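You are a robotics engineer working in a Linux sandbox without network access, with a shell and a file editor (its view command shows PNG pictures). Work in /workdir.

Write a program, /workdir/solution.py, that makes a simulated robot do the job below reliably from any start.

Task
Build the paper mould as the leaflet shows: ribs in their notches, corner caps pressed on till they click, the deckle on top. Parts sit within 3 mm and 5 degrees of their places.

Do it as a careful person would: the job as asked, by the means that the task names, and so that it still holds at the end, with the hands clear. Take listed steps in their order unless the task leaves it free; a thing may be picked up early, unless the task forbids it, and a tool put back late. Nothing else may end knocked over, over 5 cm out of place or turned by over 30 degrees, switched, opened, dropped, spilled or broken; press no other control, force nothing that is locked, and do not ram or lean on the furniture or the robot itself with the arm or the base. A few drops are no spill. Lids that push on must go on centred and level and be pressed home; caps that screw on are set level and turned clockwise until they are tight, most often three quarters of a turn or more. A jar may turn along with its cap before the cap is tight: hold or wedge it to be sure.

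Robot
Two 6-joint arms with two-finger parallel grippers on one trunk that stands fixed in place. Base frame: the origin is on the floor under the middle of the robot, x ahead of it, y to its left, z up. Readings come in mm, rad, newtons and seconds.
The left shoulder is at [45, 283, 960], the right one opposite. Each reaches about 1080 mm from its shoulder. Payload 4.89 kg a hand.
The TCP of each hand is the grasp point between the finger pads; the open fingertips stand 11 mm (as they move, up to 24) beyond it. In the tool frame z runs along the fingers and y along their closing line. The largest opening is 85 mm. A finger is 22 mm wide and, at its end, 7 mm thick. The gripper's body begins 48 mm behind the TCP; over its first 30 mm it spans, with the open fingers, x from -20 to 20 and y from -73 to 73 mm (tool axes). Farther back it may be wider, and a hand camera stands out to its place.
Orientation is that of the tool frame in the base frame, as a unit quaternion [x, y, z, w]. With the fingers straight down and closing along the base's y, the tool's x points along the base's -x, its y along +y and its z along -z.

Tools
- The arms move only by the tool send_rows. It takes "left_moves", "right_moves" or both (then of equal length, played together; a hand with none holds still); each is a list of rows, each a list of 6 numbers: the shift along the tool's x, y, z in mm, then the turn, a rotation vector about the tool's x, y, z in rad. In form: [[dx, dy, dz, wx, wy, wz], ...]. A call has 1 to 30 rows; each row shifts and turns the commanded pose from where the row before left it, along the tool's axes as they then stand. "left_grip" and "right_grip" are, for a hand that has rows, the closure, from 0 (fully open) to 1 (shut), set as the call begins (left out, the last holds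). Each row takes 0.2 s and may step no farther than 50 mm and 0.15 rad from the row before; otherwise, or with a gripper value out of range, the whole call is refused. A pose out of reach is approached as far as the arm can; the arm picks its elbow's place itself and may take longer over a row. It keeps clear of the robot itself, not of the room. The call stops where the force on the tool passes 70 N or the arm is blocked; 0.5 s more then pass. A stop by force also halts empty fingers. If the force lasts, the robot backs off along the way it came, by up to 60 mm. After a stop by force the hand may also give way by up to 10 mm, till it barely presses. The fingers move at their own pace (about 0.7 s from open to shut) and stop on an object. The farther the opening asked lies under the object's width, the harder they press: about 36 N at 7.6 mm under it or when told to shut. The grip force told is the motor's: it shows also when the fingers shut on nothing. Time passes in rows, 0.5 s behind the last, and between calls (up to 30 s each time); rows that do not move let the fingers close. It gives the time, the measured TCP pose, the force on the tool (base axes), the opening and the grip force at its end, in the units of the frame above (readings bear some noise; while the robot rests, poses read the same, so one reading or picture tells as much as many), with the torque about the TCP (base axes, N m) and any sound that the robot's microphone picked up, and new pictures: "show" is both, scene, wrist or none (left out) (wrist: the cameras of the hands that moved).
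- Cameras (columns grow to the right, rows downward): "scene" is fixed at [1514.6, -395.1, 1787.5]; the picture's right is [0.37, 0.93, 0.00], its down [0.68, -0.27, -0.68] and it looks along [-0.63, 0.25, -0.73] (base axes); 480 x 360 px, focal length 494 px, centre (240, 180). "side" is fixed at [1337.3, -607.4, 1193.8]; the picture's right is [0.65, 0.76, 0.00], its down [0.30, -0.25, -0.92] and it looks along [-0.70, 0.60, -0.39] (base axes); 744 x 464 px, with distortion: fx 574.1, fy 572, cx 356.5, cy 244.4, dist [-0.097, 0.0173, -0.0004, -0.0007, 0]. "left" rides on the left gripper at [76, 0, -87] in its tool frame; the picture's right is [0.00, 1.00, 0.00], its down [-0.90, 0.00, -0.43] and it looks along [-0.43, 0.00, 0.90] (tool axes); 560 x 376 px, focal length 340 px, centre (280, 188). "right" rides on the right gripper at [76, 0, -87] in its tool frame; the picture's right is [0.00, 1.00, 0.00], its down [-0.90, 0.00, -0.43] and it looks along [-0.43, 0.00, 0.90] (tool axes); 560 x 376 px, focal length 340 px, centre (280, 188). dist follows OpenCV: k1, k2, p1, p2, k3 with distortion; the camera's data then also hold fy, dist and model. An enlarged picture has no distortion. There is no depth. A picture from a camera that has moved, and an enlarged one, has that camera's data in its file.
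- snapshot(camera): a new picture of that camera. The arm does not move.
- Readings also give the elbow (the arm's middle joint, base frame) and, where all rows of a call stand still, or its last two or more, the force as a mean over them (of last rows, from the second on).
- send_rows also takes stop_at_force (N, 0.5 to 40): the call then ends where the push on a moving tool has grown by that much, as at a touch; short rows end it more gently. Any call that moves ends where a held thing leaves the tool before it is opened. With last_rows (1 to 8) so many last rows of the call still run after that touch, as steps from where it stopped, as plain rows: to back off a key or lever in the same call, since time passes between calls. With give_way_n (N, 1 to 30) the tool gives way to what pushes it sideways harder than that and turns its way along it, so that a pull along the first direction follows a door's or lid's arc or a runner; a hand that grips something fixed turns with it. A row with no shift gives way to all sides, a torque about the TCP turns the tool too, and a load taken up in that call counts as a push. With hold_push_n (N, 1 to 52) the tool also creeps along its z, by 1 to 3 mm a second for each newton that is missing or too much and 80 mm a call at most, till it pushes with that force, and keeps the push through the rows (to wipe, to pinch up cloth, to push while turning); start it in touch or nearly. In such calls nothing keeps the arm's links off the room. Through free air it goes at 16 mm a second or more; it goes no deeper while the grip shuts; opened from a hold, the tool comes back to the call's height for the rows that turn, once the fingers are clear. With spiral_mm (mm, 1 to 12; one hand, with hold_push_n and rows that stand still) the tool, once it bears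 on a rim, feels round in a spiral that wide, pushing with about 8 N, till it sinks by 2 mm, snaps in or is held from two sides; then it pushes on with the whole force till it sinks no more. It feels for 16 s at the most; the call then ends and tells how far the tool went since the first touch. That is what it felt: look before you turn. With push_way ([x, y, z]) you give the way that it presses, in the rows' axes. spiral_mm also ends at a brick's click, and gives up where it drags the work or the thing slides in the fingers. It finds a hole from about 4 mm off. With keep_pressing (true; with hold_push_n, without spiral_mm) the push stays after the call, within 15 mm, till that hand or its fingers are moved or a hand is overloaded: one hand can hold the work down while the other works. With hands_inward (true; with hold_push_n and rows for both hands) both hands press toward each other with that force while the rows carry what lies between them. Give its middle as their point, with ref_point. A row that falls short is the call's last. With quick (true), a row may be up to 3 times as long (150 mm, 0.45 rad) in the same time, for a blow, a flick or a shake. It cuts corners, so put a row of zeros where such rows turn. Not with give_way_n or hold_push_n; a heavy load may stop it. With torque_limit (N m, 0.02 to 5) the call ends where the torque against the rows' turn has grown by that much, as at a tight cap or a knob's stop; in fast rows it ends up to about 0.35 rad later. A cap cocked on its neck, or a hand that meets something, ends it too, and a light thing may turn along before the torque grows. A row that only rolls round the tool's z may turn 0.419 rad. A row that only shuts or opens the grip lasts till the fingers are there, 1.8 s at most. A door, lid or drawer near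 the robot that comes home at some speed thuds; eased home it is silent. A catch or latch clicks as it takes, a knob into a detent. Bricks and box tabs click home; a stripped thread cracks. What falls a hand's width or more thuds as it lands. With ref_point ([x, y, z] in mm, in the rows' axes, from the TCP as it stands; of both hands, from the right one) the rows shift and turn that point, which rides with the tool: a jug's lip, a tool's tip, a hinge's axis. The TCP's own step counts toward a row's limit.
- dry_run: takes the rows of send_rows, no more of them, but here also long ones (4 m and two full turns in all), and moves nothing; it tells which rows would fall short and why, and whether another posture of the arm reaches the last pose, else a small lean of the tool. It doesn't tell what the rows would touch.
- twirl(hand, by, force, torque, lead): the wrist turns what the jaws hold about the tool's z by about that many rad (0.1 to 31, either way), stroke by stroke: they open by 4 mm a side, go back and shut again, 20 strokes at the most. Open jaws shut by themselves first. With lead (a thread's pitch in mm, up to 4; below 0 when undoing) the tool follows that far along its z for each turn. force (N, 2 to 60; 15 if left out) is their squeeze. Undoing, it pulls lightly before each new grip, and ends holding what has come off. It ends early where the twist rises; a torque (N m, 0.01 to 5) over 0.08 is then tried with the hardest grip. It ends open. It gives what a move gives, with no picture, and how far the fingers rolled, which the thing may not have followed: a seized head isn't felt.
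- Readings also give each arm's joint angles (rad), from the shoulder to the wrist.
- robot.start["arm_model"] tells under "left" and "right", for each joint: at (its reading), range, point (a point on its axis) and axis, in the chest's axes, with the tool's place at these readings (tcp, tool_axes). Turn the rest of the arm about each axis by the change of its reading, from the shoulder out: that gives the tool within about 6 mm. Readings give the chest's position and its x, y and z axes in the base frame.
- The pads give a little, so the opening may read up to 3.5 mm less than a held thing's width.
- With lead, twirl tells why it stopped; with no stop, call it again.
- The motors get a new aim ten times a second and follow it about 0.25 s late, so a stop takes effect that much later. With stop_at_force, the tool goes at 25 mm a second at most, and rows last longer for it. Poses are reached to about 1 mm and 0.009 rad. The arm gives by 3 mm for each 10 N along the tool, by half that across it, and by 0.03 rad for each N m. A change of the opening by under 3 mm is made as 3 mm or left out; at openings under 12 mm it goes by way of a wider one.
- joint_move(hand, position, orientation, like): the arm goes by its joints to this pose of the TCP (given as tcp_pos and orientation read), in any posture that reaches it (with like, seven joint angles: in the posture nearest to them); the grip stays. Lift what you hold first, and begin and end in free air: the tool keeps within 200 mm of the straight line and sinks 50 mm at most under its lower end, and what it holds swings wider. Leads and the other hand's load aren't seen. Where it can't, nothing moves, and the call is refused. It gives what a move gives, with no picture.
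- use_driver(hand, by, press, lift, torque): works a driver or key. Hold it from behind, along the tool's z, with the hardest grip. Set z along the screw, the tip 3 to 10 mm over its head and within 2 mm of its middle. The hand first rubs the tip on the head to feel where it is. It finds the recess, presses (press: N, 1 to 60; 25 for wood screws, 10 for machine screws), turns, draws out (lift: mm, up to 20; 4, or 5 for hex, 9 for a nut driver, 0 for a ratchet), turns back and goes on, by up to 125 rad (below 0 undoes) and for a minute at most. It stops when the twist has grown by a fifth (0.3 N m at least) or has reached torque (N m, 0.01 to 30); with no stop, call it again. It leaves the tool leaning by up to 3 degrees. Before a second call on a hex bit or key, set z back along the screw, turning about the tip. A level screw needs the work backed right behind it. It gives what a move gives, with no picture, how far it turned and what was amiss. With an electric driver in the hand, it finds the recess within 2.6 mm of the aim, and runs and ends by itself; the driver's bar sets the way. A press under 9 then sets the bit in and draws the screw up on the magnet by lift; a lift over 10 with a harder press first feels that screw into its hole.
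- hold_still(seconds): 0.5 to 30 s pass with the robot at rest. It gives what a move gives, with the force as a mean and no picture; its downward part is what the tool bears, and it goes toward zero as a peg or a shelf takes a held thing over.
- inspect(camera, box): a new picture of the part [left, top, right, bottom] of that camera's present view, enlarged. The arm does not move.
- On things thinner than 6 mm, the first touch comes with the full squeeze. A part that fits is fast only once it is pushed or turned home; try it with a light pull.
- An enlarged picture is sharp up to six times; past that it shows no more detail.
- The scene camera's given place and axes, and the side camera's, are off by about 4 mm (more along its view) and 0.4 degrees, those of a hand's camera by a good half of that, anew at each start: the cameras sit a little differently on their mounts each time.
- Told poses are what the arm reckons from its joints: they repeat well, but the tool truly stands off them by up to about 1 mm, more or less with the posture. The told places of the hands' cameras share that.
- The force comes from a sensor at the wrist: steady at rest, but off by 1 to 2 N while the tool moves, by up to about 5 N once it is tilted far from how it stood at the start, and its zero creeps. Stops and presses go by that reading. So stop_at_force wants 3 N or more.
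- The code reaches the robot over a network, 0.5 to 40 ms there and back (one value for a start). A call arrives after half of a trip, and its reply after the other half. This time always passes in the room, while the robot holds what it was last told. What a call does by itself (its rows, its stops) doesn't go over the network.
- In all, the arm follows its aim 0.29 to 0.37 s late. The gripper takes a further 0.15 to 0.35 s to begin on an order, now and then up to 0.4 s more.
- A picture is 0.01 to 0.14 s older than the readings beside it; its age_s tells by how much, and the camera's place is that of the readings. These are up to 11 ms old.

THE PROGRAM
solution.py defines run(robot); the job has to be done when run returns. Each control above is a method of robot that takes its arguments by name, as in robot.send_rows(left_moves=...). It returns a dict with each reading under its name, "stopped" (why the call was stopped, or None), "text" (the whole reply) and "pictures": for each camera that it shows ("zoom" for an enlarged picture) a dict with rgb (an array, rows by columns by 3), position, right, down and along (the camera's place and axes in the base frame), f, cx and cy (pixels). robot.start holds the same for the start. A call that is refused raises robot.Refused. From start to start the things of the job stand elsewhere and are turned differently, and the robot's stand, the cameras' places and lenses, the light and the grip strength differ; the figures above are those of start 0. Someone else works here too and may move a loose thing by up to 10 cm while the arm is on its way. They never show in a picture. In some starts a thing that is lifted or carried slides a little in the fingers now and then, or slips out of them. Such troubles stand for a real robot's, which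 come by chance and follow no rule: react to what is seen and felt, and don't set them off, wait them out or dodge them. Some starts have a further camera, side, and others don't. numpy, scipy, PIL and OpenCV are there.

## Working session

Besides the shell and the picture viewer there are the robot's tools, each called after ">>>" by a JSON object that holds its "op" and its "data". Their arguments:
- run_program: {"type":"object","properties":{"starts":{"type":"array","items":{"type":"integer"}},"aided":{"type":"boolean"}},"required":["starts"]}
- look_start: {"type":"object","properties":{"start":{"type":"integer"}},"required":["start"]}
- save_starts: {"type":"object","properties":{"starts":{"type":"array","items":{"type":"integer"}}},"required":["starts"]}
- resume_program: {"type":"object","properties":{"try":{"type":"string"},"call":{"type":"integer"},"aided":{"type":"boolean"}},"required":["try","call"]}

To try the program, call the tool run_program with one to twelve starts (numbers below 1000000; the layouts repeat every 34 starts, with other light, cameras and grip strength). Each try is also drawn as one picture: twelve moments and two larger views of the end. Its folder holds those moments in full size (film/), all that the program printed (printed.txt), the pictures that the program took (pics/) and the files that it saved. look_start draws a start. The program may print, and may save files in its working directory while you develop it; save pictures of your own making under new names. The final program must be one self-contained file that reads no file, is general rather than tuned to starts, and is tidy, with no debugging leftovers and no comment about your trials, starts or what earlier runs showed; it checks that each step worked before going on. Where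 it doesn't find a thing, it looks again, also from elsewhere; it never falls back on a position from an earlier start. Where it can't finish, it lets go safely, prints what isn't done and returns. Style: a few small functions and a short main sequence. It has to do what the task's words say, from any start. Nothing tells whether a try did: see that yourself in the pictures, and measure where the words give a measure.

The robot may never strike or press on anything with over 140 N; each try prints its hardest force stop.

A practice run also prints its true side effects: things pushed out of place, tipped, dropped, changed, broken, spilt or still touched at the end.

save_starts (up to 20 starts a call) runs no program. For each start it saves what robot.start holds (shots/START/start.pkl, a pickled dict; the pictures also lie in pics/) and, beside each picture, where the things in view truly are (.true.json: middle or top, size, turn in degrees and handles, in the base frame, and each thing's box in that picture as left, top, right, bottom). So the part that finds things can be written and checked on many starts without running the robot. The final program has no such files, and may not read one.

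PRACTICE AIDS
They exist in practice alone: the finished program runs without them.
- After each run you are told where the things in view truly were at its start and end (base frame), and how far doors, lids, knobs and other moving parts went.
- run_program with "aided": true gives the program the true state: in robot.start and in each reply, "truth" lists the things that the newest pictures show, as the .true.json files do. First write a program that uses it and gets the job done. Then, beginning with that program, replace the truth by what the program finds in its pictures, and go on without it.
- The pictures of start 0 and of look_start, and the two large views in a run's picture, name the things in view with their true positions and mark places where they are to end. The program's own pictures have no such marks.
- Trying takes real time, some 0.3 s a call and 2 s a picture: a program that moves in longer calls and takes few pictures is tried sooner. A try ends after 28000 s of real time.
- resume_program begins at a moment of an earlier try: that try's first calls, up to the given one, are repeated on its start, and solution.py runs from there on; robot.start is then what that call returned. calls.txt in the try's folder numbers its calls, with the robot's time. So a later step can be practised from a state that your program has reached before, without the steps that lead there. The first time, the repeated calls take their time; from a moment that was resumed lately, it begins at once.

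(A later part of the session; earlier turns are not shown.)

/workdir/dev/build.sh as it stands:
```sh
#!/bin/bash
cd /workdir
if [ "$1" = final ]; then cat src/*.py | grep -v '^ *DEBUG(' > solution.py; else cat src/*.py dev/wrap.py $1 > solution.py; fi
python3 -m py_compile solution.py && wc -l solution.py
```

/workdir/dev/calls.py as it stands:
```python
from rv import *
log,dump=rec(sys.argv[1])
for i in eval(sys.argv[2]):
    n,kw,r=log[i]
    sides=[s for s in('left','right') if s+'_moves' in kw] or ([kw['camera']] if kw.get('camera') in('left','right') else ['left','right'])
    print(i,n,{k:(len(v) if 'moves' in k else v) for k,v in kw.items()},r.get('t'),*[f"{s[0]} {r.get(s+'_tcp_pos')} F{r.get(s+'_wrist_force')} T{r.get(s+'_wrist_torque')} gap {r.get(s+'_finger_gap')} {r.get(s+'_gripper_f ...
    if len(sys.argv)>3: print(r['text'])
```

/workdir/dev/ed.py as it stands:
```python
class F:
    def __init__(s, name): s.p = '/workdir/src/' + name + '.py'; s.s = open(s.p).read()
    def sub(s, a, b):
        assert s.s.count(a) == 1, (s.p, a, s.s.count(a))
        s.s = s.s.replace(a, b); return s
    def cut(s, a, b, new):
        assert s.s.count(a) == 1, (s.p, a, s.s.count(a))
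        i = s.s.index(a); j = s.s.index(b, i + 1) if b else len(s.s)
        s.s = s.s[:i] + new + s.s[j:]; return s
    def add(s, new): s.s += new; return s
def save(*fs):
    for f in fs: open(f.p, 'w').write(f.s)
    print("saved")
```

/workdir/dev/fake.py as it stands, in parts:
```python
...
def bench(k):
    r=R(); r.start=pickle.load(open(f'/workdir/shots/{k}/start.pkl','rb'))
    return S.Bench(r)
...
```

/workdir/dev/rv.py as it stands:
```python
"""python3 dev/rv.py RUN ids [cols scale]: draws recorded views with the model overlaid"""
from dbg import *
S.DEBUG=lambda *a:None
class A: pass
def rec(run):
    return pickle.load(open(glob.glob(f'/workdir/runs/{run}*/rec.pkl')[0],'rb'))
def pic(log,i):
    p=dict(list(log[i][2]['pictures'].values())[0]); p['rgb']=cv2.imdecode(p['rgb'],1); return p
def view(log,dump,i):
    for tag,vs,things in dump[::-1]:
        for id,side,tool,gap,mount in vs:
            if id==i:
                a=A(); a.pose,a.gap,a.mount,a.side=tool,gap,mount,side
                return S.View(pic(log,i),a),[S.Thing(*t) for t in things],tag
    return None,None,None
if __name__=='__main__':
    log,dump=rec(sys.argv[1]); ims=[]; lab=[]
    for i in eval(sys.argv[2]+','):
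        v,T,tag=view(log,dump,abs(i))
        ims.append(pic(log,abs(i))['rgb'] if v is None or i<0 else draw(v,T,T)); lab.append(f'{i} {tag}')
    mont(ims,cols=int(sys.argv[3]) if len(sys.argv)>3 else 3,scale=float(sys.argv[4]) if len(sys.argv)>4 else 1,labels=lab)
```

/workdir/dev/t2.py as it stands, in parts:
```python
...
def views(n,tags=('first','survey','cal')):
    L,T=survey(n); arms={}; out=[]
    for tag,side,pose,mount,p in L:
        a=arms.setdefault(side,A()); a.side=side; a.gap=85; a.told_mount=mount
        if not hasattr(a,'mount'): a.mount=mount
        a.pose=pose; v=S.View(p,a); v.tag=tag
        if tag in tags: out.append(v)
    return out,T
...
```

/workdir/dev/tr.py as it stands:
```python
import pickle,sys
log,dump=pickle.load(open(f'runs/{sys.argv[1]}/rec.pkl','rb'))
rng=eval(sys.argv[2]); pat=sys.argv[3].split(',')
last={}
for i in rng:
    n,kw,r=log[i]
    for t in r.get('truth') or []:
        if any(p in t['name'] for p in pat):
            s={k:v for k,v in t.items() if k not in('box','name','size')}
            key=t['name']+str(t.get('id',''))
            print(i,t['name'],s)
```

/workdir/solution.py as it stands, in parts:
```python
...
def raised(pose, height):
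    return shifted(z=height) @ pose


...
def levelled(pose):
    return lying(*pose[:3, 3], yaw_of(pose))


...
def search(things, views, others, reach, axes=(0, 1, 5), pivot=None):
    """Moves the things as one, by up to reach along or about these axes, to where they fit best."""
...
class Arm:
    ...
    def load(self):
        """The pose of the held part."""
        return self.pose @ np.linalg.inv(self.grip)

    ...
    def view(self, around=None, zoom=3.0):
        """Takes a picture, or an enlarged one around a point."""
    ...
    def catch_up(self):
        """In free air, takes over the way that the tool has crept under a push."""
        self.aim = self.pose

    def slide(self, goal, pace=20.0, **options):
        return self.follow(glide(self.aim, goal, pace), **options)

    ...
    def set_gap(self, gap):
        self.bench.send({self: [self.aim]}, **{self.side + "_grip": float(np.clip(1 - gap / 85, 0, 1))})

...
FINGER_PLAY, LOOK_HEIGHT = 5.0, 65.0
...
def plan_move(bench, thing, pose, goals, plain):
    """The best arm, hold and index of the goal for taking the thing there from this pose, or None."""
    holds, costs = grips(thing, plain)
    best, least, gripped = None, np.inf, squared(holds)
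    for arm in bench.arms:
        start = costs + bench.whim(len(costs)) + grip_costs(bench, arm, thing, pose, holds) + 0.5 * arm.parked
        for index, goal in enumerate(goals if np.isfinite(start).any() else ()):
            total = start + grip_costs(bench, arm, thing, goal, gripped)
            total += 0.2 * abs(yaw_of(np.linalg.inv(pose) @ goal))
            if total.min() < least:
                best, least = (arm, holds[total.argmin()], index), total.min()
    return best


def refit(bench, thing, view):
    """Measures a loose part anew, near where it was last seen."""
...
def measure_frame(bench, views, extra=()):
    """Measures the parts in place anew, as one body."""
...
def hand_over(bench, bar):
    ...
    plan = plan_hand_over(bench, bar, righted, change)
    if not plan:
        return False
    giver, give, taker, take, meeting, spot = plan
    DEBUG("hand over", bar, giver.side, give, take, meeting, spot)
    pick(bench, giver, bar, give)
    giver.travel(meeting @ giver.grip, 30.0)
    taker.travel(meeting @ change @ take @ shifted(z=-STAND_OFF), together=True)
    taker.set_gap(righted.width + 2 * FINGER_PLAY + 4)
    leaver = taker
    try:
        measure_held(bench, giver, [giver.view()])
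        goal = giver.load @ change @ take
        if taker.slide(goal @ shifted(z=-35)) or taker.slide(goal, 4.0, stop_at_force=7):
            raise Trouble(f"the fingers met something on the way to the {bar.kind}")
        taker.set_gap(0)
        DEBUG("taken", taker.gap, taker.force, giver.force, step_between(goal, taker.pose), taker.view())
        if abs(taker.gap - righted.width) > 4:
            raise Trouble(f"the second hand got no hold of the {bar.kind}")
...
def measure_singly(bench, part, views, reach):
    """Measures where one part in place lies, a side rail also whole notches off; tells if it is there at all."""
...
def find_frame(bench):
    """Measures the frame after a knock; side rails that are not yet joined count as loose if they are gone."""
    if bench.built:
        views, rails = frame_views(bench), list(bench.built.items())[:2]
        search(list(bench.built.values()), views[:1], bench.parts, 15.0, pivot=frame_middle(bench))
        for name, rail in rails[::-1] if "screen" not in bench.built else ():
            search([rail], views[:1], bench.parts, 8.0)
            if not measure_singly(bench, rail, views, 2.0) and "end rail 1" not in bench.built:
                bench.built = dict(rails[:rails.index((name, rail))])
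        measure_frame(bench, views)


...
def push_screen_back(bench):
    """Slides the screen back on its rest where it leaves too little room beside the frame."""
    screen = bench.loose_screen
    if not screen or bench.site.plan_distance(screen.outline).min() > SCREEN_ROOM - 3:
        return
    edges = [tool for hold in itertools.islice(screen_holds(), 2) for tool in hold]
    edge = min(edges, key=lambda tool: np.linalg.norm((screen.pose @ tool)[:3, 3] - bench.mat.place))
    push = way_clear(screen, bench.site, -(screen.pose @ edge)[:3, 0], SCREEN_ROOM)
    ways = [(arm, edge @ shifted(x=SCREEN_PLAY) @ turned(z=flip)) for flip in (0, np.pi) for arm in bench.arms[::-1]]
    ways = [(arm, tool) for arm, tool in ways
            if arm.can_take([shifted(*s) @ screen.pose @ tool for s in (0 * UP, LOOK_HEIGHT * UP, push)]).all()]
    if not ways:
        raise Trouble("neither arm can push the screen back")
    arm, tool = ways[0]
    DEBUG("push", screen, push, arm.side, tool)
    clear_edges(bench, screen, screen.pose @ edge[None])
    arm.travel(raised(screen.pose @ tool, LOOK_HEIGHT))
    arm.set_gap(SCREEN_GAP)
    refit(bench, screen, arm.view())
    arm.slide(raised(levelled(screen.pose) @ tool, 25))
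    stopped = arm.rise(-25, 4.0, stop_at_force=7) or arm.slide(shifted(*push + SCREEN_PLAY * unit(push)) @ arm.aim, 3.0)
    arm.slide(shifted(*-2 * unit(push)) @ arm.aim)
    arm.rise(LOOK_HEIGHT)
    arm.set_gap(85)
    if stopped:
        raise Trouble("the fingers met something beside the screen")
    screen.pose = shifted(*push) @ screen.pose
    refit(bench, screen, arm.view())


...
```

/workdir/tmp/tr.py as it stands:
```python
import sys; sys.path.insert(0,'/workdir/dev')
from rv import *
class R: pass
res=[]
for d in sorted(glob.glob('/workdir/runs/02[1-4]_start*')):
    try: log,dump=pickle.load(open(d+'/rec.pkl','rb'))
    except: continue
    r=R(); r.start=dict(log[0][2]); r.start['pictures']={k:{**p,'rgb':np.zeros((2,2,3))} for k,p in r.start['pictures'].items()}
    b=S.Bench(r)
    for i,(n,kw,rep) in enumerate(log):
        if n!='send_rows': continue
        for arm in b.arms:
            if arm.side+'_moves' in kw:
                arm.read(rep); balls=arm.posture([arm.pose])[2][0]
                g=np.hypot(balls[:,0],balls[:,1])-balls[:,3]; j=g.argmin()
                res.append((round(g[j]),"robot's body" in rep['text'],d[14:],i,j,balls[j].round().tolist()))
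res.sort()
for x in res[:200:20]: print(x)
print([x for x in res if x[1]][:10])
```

```bash
cd /workdir; python3 dev/tr.py 031_start163 'range(250,295)' 'screen' | cut -c1-250 | head -30; python3 dev/calls.py 031_start163 'range(259,269)' | cut -c1-330
```

```text
250 wire screen {'centre': [354.0, 108.0, 757.0], 'yaw': 2.0, 'tilt': 0, 'foot_top_z': [756.0, 758.0]}
251 wire screen {'centre': [354.0, 108.0, 757.0], 'yaw': 2.0, 'tilt': 0, 'foot_top_z': [756.0, 758.0]}
252 wire screen {'centre': [354.0, 108.0, 757.0], 'yaw': 2.0, 'tilt': 0, 'foot_top_z': [756.0, 758.0]}
253 wire screen {'centre': [354.0, 108.0, 757.0], 'yaw': 2.0, 'tilt': 0, 'foot_top_z': [756.0, 758.0]}
254 wire screen {'centre': [354.0, 108.0, 757.0], 'yaw': 2.0, 'tilt': 0, 'foot_top_z': [756.0, 758.0]}
255 wire screen {'centre': [354.0, 108.0, 757.0], 'yaw': 2.0, 'tilt': 0, 'foot_top_z': [756.0, 758.0]}
256 wire screen {'centre': [354.0, 108.0, 757.0], 'yaw': 2.0, 'tilt': 0, 'foot_top_z': [756.0, 758.0]}
257 wire screen {'centre': [354.0, 108.0, 757.0], 'yaw': 2.0, 'tilt': 0, 'foot_top_z': [756.0, 758.0]}
258 wire screen {'centre': [354.0, 108.0, 757.0], 'yaw': 2.0, 'tilt': 0, 'foot_top_z': [756.0, 758.0]}
259 wire screen {'centre': [354.0, 108.0, 757.0], 'yaw': 2.0, 'tilt': 0, 'foot_top_z': [756.0, 758.0]}
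260 wire screen {'centre': [354.0, 108.0, 757.0], 'yaw': 2.0, 'tilt': 0, 'foot_top_z': [756.0, 758.0]}
261 wire screen {'centre': [354.0, 108.0, 757.0], 'yaw': 2.0, 'tilt': 0, 'foot_top_z': [756.0, 758.0]}
262 wire screen {'centre': [354.0, 108.0, 764.0], 'yaw': 2.0, 'tilt': 8, 'foot_top_z': [749.0, 780.0]}
263 wire screen {'centre': [367.0, 108.0, 764.0], 'yaw': 2.0, 'tilt': 10, 'foot_top_z': [744.0, 783.0]}
264 wire screen {'centre': [374.0, 109.0, 763.0], 'yaw': 2.0, 'tilt': 10, 'foot_top_z': [743.0, 782.0]}
265 wire screen {'centre': [373.0, 109.0, 757.0], 'yaw': 1.0, 'tilt': 0, 'foot_top_z': [756.0, 758.0]}
266 wire screen {'centre': [373.0, 109.0, 757.0], 'yaw': 1.0, 'tilt': 0, 'foot_top_z': [756.0, 758.0]}
267 wire screen {'centre': [373.0, 109.0, 757.0], 'yaw': 1.0, 'tilt': 0, 'foot_top_z': [756.0, 758.0]}
268 wire screen {'centre': [373.0, 109.0, 757.0], 'yaw': 1.0, 'tilt': 0, 'foot_top_z': [756.0, 758.0]}
269 wire screen {'centre': [373.0, 109.0, 757.0], 'yaw': 1.0, 'tilt': 0, 'foot_top_z': [756.0, 758.0]}
270 wire screen {'centre': [373.0, 109.0, 757.0], 'yaw': 1.0, 'tilt': 0, 'foot_top_z': [756.0, 758.0]}
271 wire screen {'centre': [373.0, 109.0, 757.0], 'yaw': 1.0, 'tilt': 0, 'foot_top_z': [756.0, 758.0]}
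272 wire screen {'centre': [373.0, 109.0, 757.0], 'yaw': 1.0, 'tilt': 0, 'foot_top_z': [756.0, 758.0]}
273 wire screen {'centre': [373.0, 109.0, 757.0], 'yaw': 1.0, 'tilt': 0, 'foot_top_z': [756.0, 758.0]}
274 wire screen {'centre': [373.0, 109.0, 757.0], 'yaw': 1.0, 'tilt': 0, 'foot_top_z': [756.0, 758.0]}
275 wire screen {'centre': [373.0, 109.0, 757.0], 'yaw': 1.0, 'tilt': 0, 'foot_top_z': [756.0, 758.0]}
276 wire screen {'centre': [373.0, 109.0, 757.0], 'yaw': 1.0, 'tilt': 0, 'foot_top_z': [756.0, 758.0]}
277 wire screen {'centre': [373.0, 109.0, 757.0], 'yaw': 1.0, 'tilt': 0, 'foot_top_z': [756.0, 758.0]}
278 wire screen {'centre': [373.0, 109.0, 757.0], 'yaw': 1.0, 'tilt': 0, 'foot_top_z': [756.0, 758.0]}
279 wire screen {'centre': [373.0, 109.0, 757.0], 'yaw': 1.0, 'tilt': 0, 'foot_top_z': [756.0, 758.0]}
259 snapshot {'camera': 'left'} None l None FNone TNone gap None None 
260 snapshot {'camera': 'right'} None r None FNone TNone gap None None 
261 send_rows {'left_moves': 2, 'right_moves': 2} 366.0 l [469.8, 111.3, 793.1] F[0.0, -0.7, 0.0] T[0.1, -0.03, 0.0] gap 62.3 0.2 r [234.0, 104.4, 795.7] F[-0.2, -0.6, 0.4] T[0.07, -0.06, 0.01] gap 62.3 0.1 
262 send_rows {'left_moves': 7, 'right_moves': 7, 'stop_at_force': 7} 368.1 l [468.9, 111.5, 768.9] F[-0.7, -0.4, 1.6] T[0.1, -0.04, -0.01] gap 62.3 0.0 r [233.9, 104.6, 770.8] F[0.6, 0.2, 0.6] T[-0.02, 0.06, 0.01] gap 62.3 0.0 
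263 send_rows {'left_moves': 8, 'right_moves': 8, 'hold_push_n': 14.0, 'hands_inward': True} 370.4 l [450.7, 110.7, 770.0] F[2.3, -0.5, 2.1] T[0.13, -0.03, -0.02] gap 62.3 0.7 r [252.7, 105.3, 771.1] F[-3.8, 0.3, 1.2] T[-0.03, -0.13, 0.03] gap 62.3 0.1 
264 send_rows {'left_moves': 5, 'right_moves': 5} 372.2 l [458.0, 111.4, 768.8] F[-1.1, -0.5, 0.3] T[0.04, -0.11, 0.0] gap 62.3 0.3 r [245.0, 104.6, 770.3] F[0.2, -0.5, -0.1] T[0.09, 0.01, 0.01] gap 62.3 0.1 
265 send_rows {'left_moves': 4, 'right_moves': 4} 373.7 l [458.3, 111.0, 832.9] F[-0.3, -0.3, -0.6] T[0.04, -0.08, 0.01] gap 62.3 0.1 r [245.0, 104.9, 835.2] F[0.5, -0.4, -0.6] T[0.06, 0.05, 0.0] gap 62.3 0.0 
266 send_rows {'left_moves': 1, 'left_grip': 0.0} 375.0 l [458.3, 111.0, 832.9] F[-0.7, 0.1, -0.4] T[-0.01, -0.13, 0.0] gap 85.2 0.0 
267 send_rows {'right_moves': 1, 'right_grip': 0.0} 376.5 r [244.9, 104.9, 835.0] F[0.6, -0.2, -0.3] T[0.03, 0.06, 0.0] gap 85.2 0.2 
268 snapshot {'camera': 'left'} None l None FNone TNone gap None None 
```

```bash
cd /workdir; cat src/c_arm.py; python3 dev/calls.py 031_start163 'range(253,262)' | cut -c1-260
```

```text
# ---------------------------------------------------------------- the arms

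UPPER_ARM, FOREARM, WRIST_OFFSET, WRIST_LINK, HAND_LENGTH = 425.0, 392.0, 134.0, 100.0, 242.0
ROLL_LIMIT, SHOULDER_SWEEP, TRUNK_RADIUS = 2.95, 235.0, 95.0
HAND_BALLS = [[0, 0, -190, 48], [0, 0, -130, 45], [0, 45, -60, 26], [0, -45, -60, 26], [76, 0, -92, 26]]
TRAVEL_HEIGHT, LOAD_HEIGHT = 80.0, 46.0


def glide(a, b, pace, long_way=False, count=1):
    """Poses from a to b, at most pace mm apart; the tool tilts and turns about the upright evenly on the way."""
    change = b @ np.linalg.inv(a)
    axis = np.cross(UP, change[:3, 2])
    tilt = unit(axis) * np.arctan2(np.linalg.norm(axis), change[2, 2])
    turn = yaw_of(turned(*-tilt) @ change)
    tilt = tilt @ turned(z=turn)[:3, :3]
    turn -= long_way * np.copysign(2 * np.pi, turn)
    way = b[:3, 3] - a[:3, 3]
    count = max(count, int(np.ceil(np.linalg.norm(way) / pace)),
                int(np.ceil((abs(turn) + np.linalg.norm(tilt)) / min(0.14, max(pace, 12) / 200))))
    t = np.arange(1, count + 1)[:, None] / count
    poses = np.tile(np.eye(4), (count, 1, 1))
    poses[:, :3, :3] = (Rotation.from_rotvec(t * turn * UP) * Rotation.from_rotvec(t * tilt)
                        * Rotation.from_matrix(a[:3, :3])).as_matrix()
    poses[:, :3, 3] = a[:3, 3] + t * way
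    return list(poses)


def distance_between(balls, others):
    """For each moment, how far two arms given as balls stay apart."""
    apart = np.linalg.norm(balls[:, :, None, :3] - others[:, None, :, :3], axis=3)
    return (apart - balls[:, :, None, 3] - others[:, None, :, 3]).min((1, 2))


class Arm:
    """One arm: its readings, the pose it was last told (aim), its camera and its reach."""

    def __init__(self, bench, side):
        self.bench, self.side, self.sign = bench, side, 1 if side == "left" else -1
        start = bench.robot.start
        model = start["arm_model"][side]
        self.base = np.add(model["point"][0], start["chest position"])
        self.read(start)
        self.aim = self.pose
        tool = self.pose.copy()
        tool[:3, :3] = Rotation.from_matrix(np.transpose(model["tool_axes"])).as_matrix()
        self.told_mount = np.linalg.inv(tool) @ camera_pose(start["pictures"][side])
        self.mount = self.told_mount
        self.held = self.grip = self.origin = self.table_blue = None
        self.home, self.parked = shifted(330, self.sign * 500, bench.table + 370) @ FINGERS_DOWN, False

    @property
    def load(self):
        """The pose of the held part."""
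        return self.pose @ np.linalg.inv(self.grip)

    def read(self, reply):
        self.pose = shifted(*reply[self.side + "_tcp_pos"])
        self.pose[:3, :3] = Rotation.from_quat(reply[self.side + "_orientation"]).as_matrix()
        self.gap = reply[self.side + "_finger_gap"]
        self.force = np.array(reply[self.side + "_wrist_force"])

    def view(self, around=None, zoom=3.0):
        """Takes a picture, or an enlarged one around a point."""
        robot = self.bench.robot
        if around is None:
            picture = robot.snapshot(camera=self.side)["pictures"][self.side]
        else:
            whole = View(robot.start["pictures"][self.side], self)
            half = np.rint(whole.size / zoom / 2)
            middle = np.rint(np.clip(whole.project(around), half, whole.size - half))
            frame = [int(v) for v in np.r_[middle - half, middle + half]]
            picture = robot.inspect(camera=self.side, box=frame)["pictures"]["zoom"]
        self.pose = self.pose.copy()
        self.pose[:3, :3] = (camera_pose(picture) @ np.linalg.inv(self.told_mount))[:3, :3]
        return View(picture, self)

    def posture(self, poses, gap=85.0):
        """For each pose: spare reach, the last joint's angle, and the arm as balls (x, y, z, radius)."""
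        poses = np.asarray(poses)
        ahead, back = poses[:, :3, 2], -poses[:, :3, 0]
        wrist = poses[:, :3, 3] - HAND_LENGTH * ahead - self.base
        inward = -self.sign * WRIST_OFFSET
        heading = (np.arctan2(wrist[:, 1], wrist[:, 0])
                   - np.arcsin(np.clip(inward / np.hypot(wrist[:, 0], wrist[:, 1]), -1, 1)))
        out = np.c_[np.cos(heading), np.sin(heading), 0 * heading]
        across = np.cross(UP, out)
        link = unit(np.cross(ahead, across))
        roll = np.arctan2((np.cross(link, back) * ahead).sum(1), (link * back).sum(1))
        end = wrist - WRIST_LINK * link - inward * across
        forward, span = (end * out).sum(1), np.linalg.norm(end, axis=1)
        lift = np.arctan2(end[:, 2], forward) + np.arccos(np.clip(
            (UPPER_ARM ** 2 + span ** 2 - FOREARM ** 2) / (2 * UPPER_ARM * span), -1, 1))
        elbow = UPPER_ARM * (np.cos(lift)[:, None] * out + np.sin(lift)[:, None] * UP)
        joints = [(elbow + (end - elbow) * t, 50) for t in (0.2, 0.4, 0.6, 0.8)]
        joints += [(end, 62), (end + inward * across, 58), (wrist, 55)]
        balls = [np.c_[self.base + centre, np.full(len(poses), radius)] for centre, radius in joints]
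        hand = HAND_BALLS + [[0, side * min(gap / 2 + 6, 45), -5, 18] for side in (-1, 1)]
        balls += [np.c_[poses[:, :3] @ np.r_[ball[:3], 1], np.full(len(poses), ball[3])] for ball in hand]
        spare = np.minimum(UPPER_ARM + FOREARM - span, np.minimum(span - 150, forward - 60))
        return spare, roll, np.stack(balls, 1)

    def can_take(self, poses, spare=10.0, gap=85.0):
        """Which of these poses are in reach, clear of the table, the leaflet, the trunk and the other shoulder."""
        left, roll, balls = self.posture(poses, gap)
        low = (balls[:, :-2, 2] - balls[:, :-2, 3]).min(1) < self.bench.table + 12
        room = (self.bench.leaflet_gap(balls[..., :3]) - balls[..., 3]).min(1)
        if self.held:
            room = np.minimum(room, self.bench.leaflet_gap(self.load_points(poses)).min(1))
        shoulder, trunk = ((np.linalg.norm(balls[..., :2] - axis, axis=2) - balls[..., 3]).min(1)
                           for axis in (self.base[:2] * [1, -1], 0))
        clear = ~low & (room > 6) & (shoulder > SHOULDER_SWEEP) & (trunk > TRUNK_RADIUS)
        return (left > spare) & (np.abs(roll) < ROLL_LIMIT) & clear

    def load_points(self, poses):
        """The held part's outline with the tool at each of these poses."""
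        return apply(np.asarray(poses), self.held.at(np.linalg.inv(self.grip)).outline)

    def leg(self, a, b, pace, long_way=False):
        """The poses from a to b, or None if the arm cannot pass through them."""
        if np.allclose(a, b) and not long_way:
            return []
        poses = glide(a, b, pace, long_way)
        smooth = np.abs(np.diff(self.posture([a] + poses)[1])).max() < 1
        return poses if smooth and self.can_take(poses, 3).all() else None

    def stops_over(self, pose):
        """The pose lifted over the top of all parts, and further stops that are higher or nearer the shoulder."""
        sunk = LOAD_HEIGHT - self.load_points([pose])[..., 2].min() if self.held else -np.inf
        top = raised(pose, max(0, self.bench.table + max(TRAVEL_HEIGHT - pose[2, 3], sunk)))
        inward = unit((self.base - top[:3, 3]) * [1, 1, 0])
        stops = [shifted(*tuck * inward + rise * UP) @ top for rise in (0, 80, 250) for tuck in (0, 120, 260, -120)]
        return top, [stop for stop in stops if self.leg(top, stop, 45.0) is not None]

    def route(self, goal, pace):
        """Poses that lead up, across and down to the goal, by the shortest way that the arm can take."""
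        (first, outs), (last, ins) = self.stops_over(self.aim), self.stops_over(goal)
        ways = [([first, a, b, last], long_way) for a in outs for b in ins for long_way in (False, True)]
        ways.sort(key=lambda way: np.linalg.norm(np.diff(way[0], axis=0)[:, :3, 3], axis=1).sum() + 150 * way[1])
        for (_, a, b, _), long_way in ways:
            across = self.leg(a, b, pace, long_way)
            if across is not None:
                ends = [glide(p, q, pace) if not np.allclose(p, q) else []
                        for p, q in ((self.aim, first), (first, a), (b, last), (last, goal))]
                return ends[0] + ends[1] + across + ends[2] + ends[3]
        return None

    def rows(self, poses):
        steps = [step_between(a, b) for a, b in zip([self.aim] + poses, poses)]
        return [[float(v) for v in step] for step in steps]

    def follow(self, poses, **options):
        """Plays the poses; gives the reason if a call was stopped."""
        for i in range(0, len(poses), 30):
            stopped = self.bench.send({self: poses[i:i + 30]}, **options)
            if stopped:
                return stopped
        return None

    def travel(self, goal, pace=45.0, together=False):
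        """Goes to the goal over the top of all parts, once the other arm is out of the way."""
        for other in self.bench.arms:
            if other is not self and not other.parked and not together:
                other.park()
        poses = self.route(goal, pace)
        if poses is None and goal is not self.home:
            self.park()
            poses = self.route(goal, pace)
        self.parked = False
        stopped = "it finds no way" if poses is None else self.follow(poses)
        if stopped:
            raise Trouble(f"the {self.side} arm did not get to {goal[:3, 3].round()}: {stopped}")

    def catch_up(self):
        """In free air, takes over the way that the tool has crept under a push."""
        self.aim = self.pose

    def slide(self, goal, pace=20.0, **options):
        return self.follow(glide(self.aim, goal, pace), **options)

    def rise(self, height, pace=20.0, **options):
        return self.slide(raised(self.aim, height), pace, **options)

    def set_gap(self, gap):
        self.bench.send({self: [self.aim]}, **{self.side + "_grip": float(np.clip(1 - gap / 85, 0, 1))})

    def park(self):
        self.travel(self.home, together=True)
        self.parked = True

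    def outlook(self, point, distance, towards=UP):
        """The best pose from which the camera sees the point from about this way, and its cost."""
        looks = []
        for lean, way, roll in itertools.product((0, 0.2, 0.44, 0.7), range(8), range(12)):
            if lean or not way:
                camera = turned(*(lean * np.array([np.cos(way * np.pi / 4), np.sin(way * np.pi / 4), 0])))
                looks.append(camera @ turned(z=roll * np.pi / 6) @ FINGERS_DOWN @ shifted(z=-distance))
        looks = shifted(*point) @ turned(*np.cross(UP, towards)) @ np.array(looks)
        poses = looks @ np.linalg.inv(self.mount)
        change = Rotation.from_matrix(self.aim[:3, :3].T @ poses[:, :3, :3]).magnitude()
        cost = np.arccos(np.clip(-looks[:, :3, 2] @ towards, -1, 1)) + 0.08 * change + 0.4 * (1 + poses[:, 2, 2])
        cost[~self.can_take(poses, 15) | (poses[:, 2, 3] < self.bench.table + 85)] = np.inf
        return poses[cost.argmin()], cost.min()
253 inspect {'camera': 'right', 'box': [61, 92, 341, 280]} None r None FNone TNone gap None None 
254 send_rows {'right_moves': 16} 352.4 r [328.0, -497.5, 1111.3] F[0.6, -0.1, 0.2] T[0.01, 0.09, 0.0] gap 85.2 0.0 
255 send_rows {'left_moves': 23} 357.8 l [469.8, 111.5, 832.8] F[-0.6, -0.1, -0.4] T[0.02, -0.09, 0.0] gap 85.2 0.2 
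256 send_rows {'left_moves': 1, 'left_grip': 0.2705882352941177} 359.3 l [469.7, 111.4, 832.8] F[-0.2, 0.1, -0.1] T[0.01, -0.05, 0.0] gap 62.3 0.1 
257 send_rows {'right_moves': 15} 363.2 r [233.1, 104.4, 835.1] F[0.3, 0.1, -0.1] T[-0.01, 0.01, 0.02] gap 85.2 0.1 
258 send_rows {'right_moves': 1, 'right_grip': 0.2705882352941177} 364.7 r [233.4, 105.3, 835.4] F[-0.3, -0.5, -0.6] T[0.07, -0.08, 0.01] gap 62.3 0.0 
259 snapshot {'camera': 'left'} None l None FNone TNone gap None None 
260 snapshot {'camera': 'right'} None r None FNone TNone gap None None 
261 send_rows {'left_moves': 2, 'right_moves': 2} 366.0 l [469.8, 111.3, 793.1] F[0.0, -0.7, 0.0] T[0.1, -0.03, 0.0] gap 62.3 0.2 r [234.0, 104.4, 795.7] F[-0.2, -0.6, 0.4] T[0.07, -0.06, 0.01] gap 62.3 0.1 
```

```bash
cd /workdir/dev; python3 - <<'EOF'
from ed import *
e=F('e_handle')
e.sub('''        for name, rail in rails[::-1] if "screen" not in bench.built else ():
            search([rail], views[:1], bench.parts, 8.0)
            if not measure_singly(bench, rail, views, 2.0) and "end rail 1" not in bench.built:
                bench.built = dict(rails[:rails.index((name, rail))])
        measure_frame(bench, views)
''','''        for name, rail in rails[::-1] if "end rail 1" not in bench.built else ():
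            search([rail], views[:1], bench.parts, 8.0)
            if not measure_singly(bench, rail, views, 2.0):
                bench.built = dict(rails[:rails.index((name, rail))])
        measure_frame(bench, views)
        for part in bench.built.values() if "screen" not in bench.built else ():
            measure_singly(bench, part, views, 2.0 if part.kind == "side rail" else 1.0)
''')
e.sub('''    taker.set_gap(righted.width + 2 * FINGER_PLAY + 4)
''','''    taker.set_gap(righted.width + 2 * FINGER_PLAY + 4)
    taker.catch_up()
''')
save(e)
e=F('f_main')
e.sub('''    refit(bench, screen, arm.view())
    arm.slide(raised(levelled(screen.pose) @ tool, 25))
''','''    refit(bench, screen, arm.view())
    arm.catch_up()
    arm.slide(raised(levelled(screen.pose) @ tool, 25))
''')
e.sub('''    for arm in bench.arms:
        refit(bench, screen, arm.view())
''','''    for arm in bench.arms:
        refit(bench, screen, arm.view())
        arm.catch_up()
''')
save(e)
EOF
cd ..; dev/build.sh; grep -n "catch_up" solution.py
cat > dev/sw.py <<'EOF'
# spread of the hands beside the screen before the squeeze
import pickle,glob,sys,numpy as np
for d in sorted(glob.glob('runs/'+sys.argv[1])):
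    try: log,_=pickle.load(open(d+'/rec.pkl','rb'))
    except Exception: continue
    out=[]
    for n,kw,r in log:
        if n=='send_rows' and 'left_moves' in kw and 'right_moves' in kw and kw.get('stop_at_force')==7:
            a,b=np.array(r['left_tcp_pos']),np.array(r['right_tcp_pos'])
            out.append(f"{np.linalg.norm(a-b)-22:.1f}/{a[2]-b[2]:.1f}")
    print(d,out)
EOF
python3 dev/sw.py '0[23][9013]_*'
```

```text
saved
saved
2047 solution.py
829:    def catch_up(self):
1211:    arm.catch_up()
1380:    taker.catch_up()
1525:    arm.catch_up()
1686:    arm.catch_up()
1805:        arm.catch_up()
1823:            arm.catch_up()
runs/020_start100 ['165.6/0.4']
runs/020_start101 ['219.3/0.7']
runs/020_start102 []
runs/020_start104 ['216.5/-0.9']
runs/020_start106 ['218.3/1.2']
runs/020_start107 ['167.1/-0.5']
runs/020_start108 []
runs/020_start113 ['220.2/-1.3']
runs/021_start100 ['167.8/0.3']
runs/021_start101 ['217.4/-1.6']
runs/021_start102 ['217.1/0.8']
runs/021_start104 ['217.3/1.4']
runs/021_start107 ['166.6/-2.4']
runs/021_start108 ['217.2/1.3']
runs/021_start109 ['217.7/2.1']
runs/021_start110 ['217.2/-1.8']
runs/021_start111 ['216.1/0.2']
runs/021_start112 ['215.9/2.0']
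runs/023_start124 ['164.7/-1.5']
runs/023_start125 ['163.8/0.3']
runs/023_start126 ['218.9/0.3']
runs/023_start127 []
runs/023_start128 ['164.2/-1.1']
runs/023_start129 []
runs/023_start130 ['217.2/-1.5']
runs/023_start131 []
runs/023_start132 ['218.3/1.9']
runs/023_start133 []
runs/029_start156 ['166.4/1.4']
runs/029_start157 ['165.7/1.5']
runs/029_start158 ['169.2/0.0']
runs/029_start159 ['165.9/-0.9']
runs/029_start160 ['218.7/-2.6']
runs/029_start161 ['220.7/2.0']
runs/029_start162 ['166.0/-2.9']
runs/029_start163 ['217.4/0.6']
runs/029_start164 ['215.8/-1.0']
runs/029_start165 ['165.8/1.6']
runs/029_start166 ['217.8/0.2']
runs/029_start186 ['167.6/0.6']
runs/030_start157 ['166.6/1.1']
runs/030_start167 ['216.8/-0.6']
runs/030_start168 ['164.6/2.0']
runs/030_start169 ['216.4/3.4']
runs/030_start170 ['220.5/-1.8']
runs/030_start171 ['215.9/-0.1']
runs/030_start172 ['215.6/1.2']
runs/030_start173 ['216.9/-1.2']
runs/030_start174 ['216.6/-2.0']
runs/030_start175 ['166.1/2.2']
runs/030_start193 ['165.2/-0.6']
runs/031_start163 ['213.1/-1.9', '215.9/-0.6', '215.3/-0.9', '217.9/1.1', '217.5/1.2']
runs/031_start168 ['164.7/-0.9']
runs/031_start175 ['167.0/-0.3']
runs/031_start5 ['166.6/4.1']
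```

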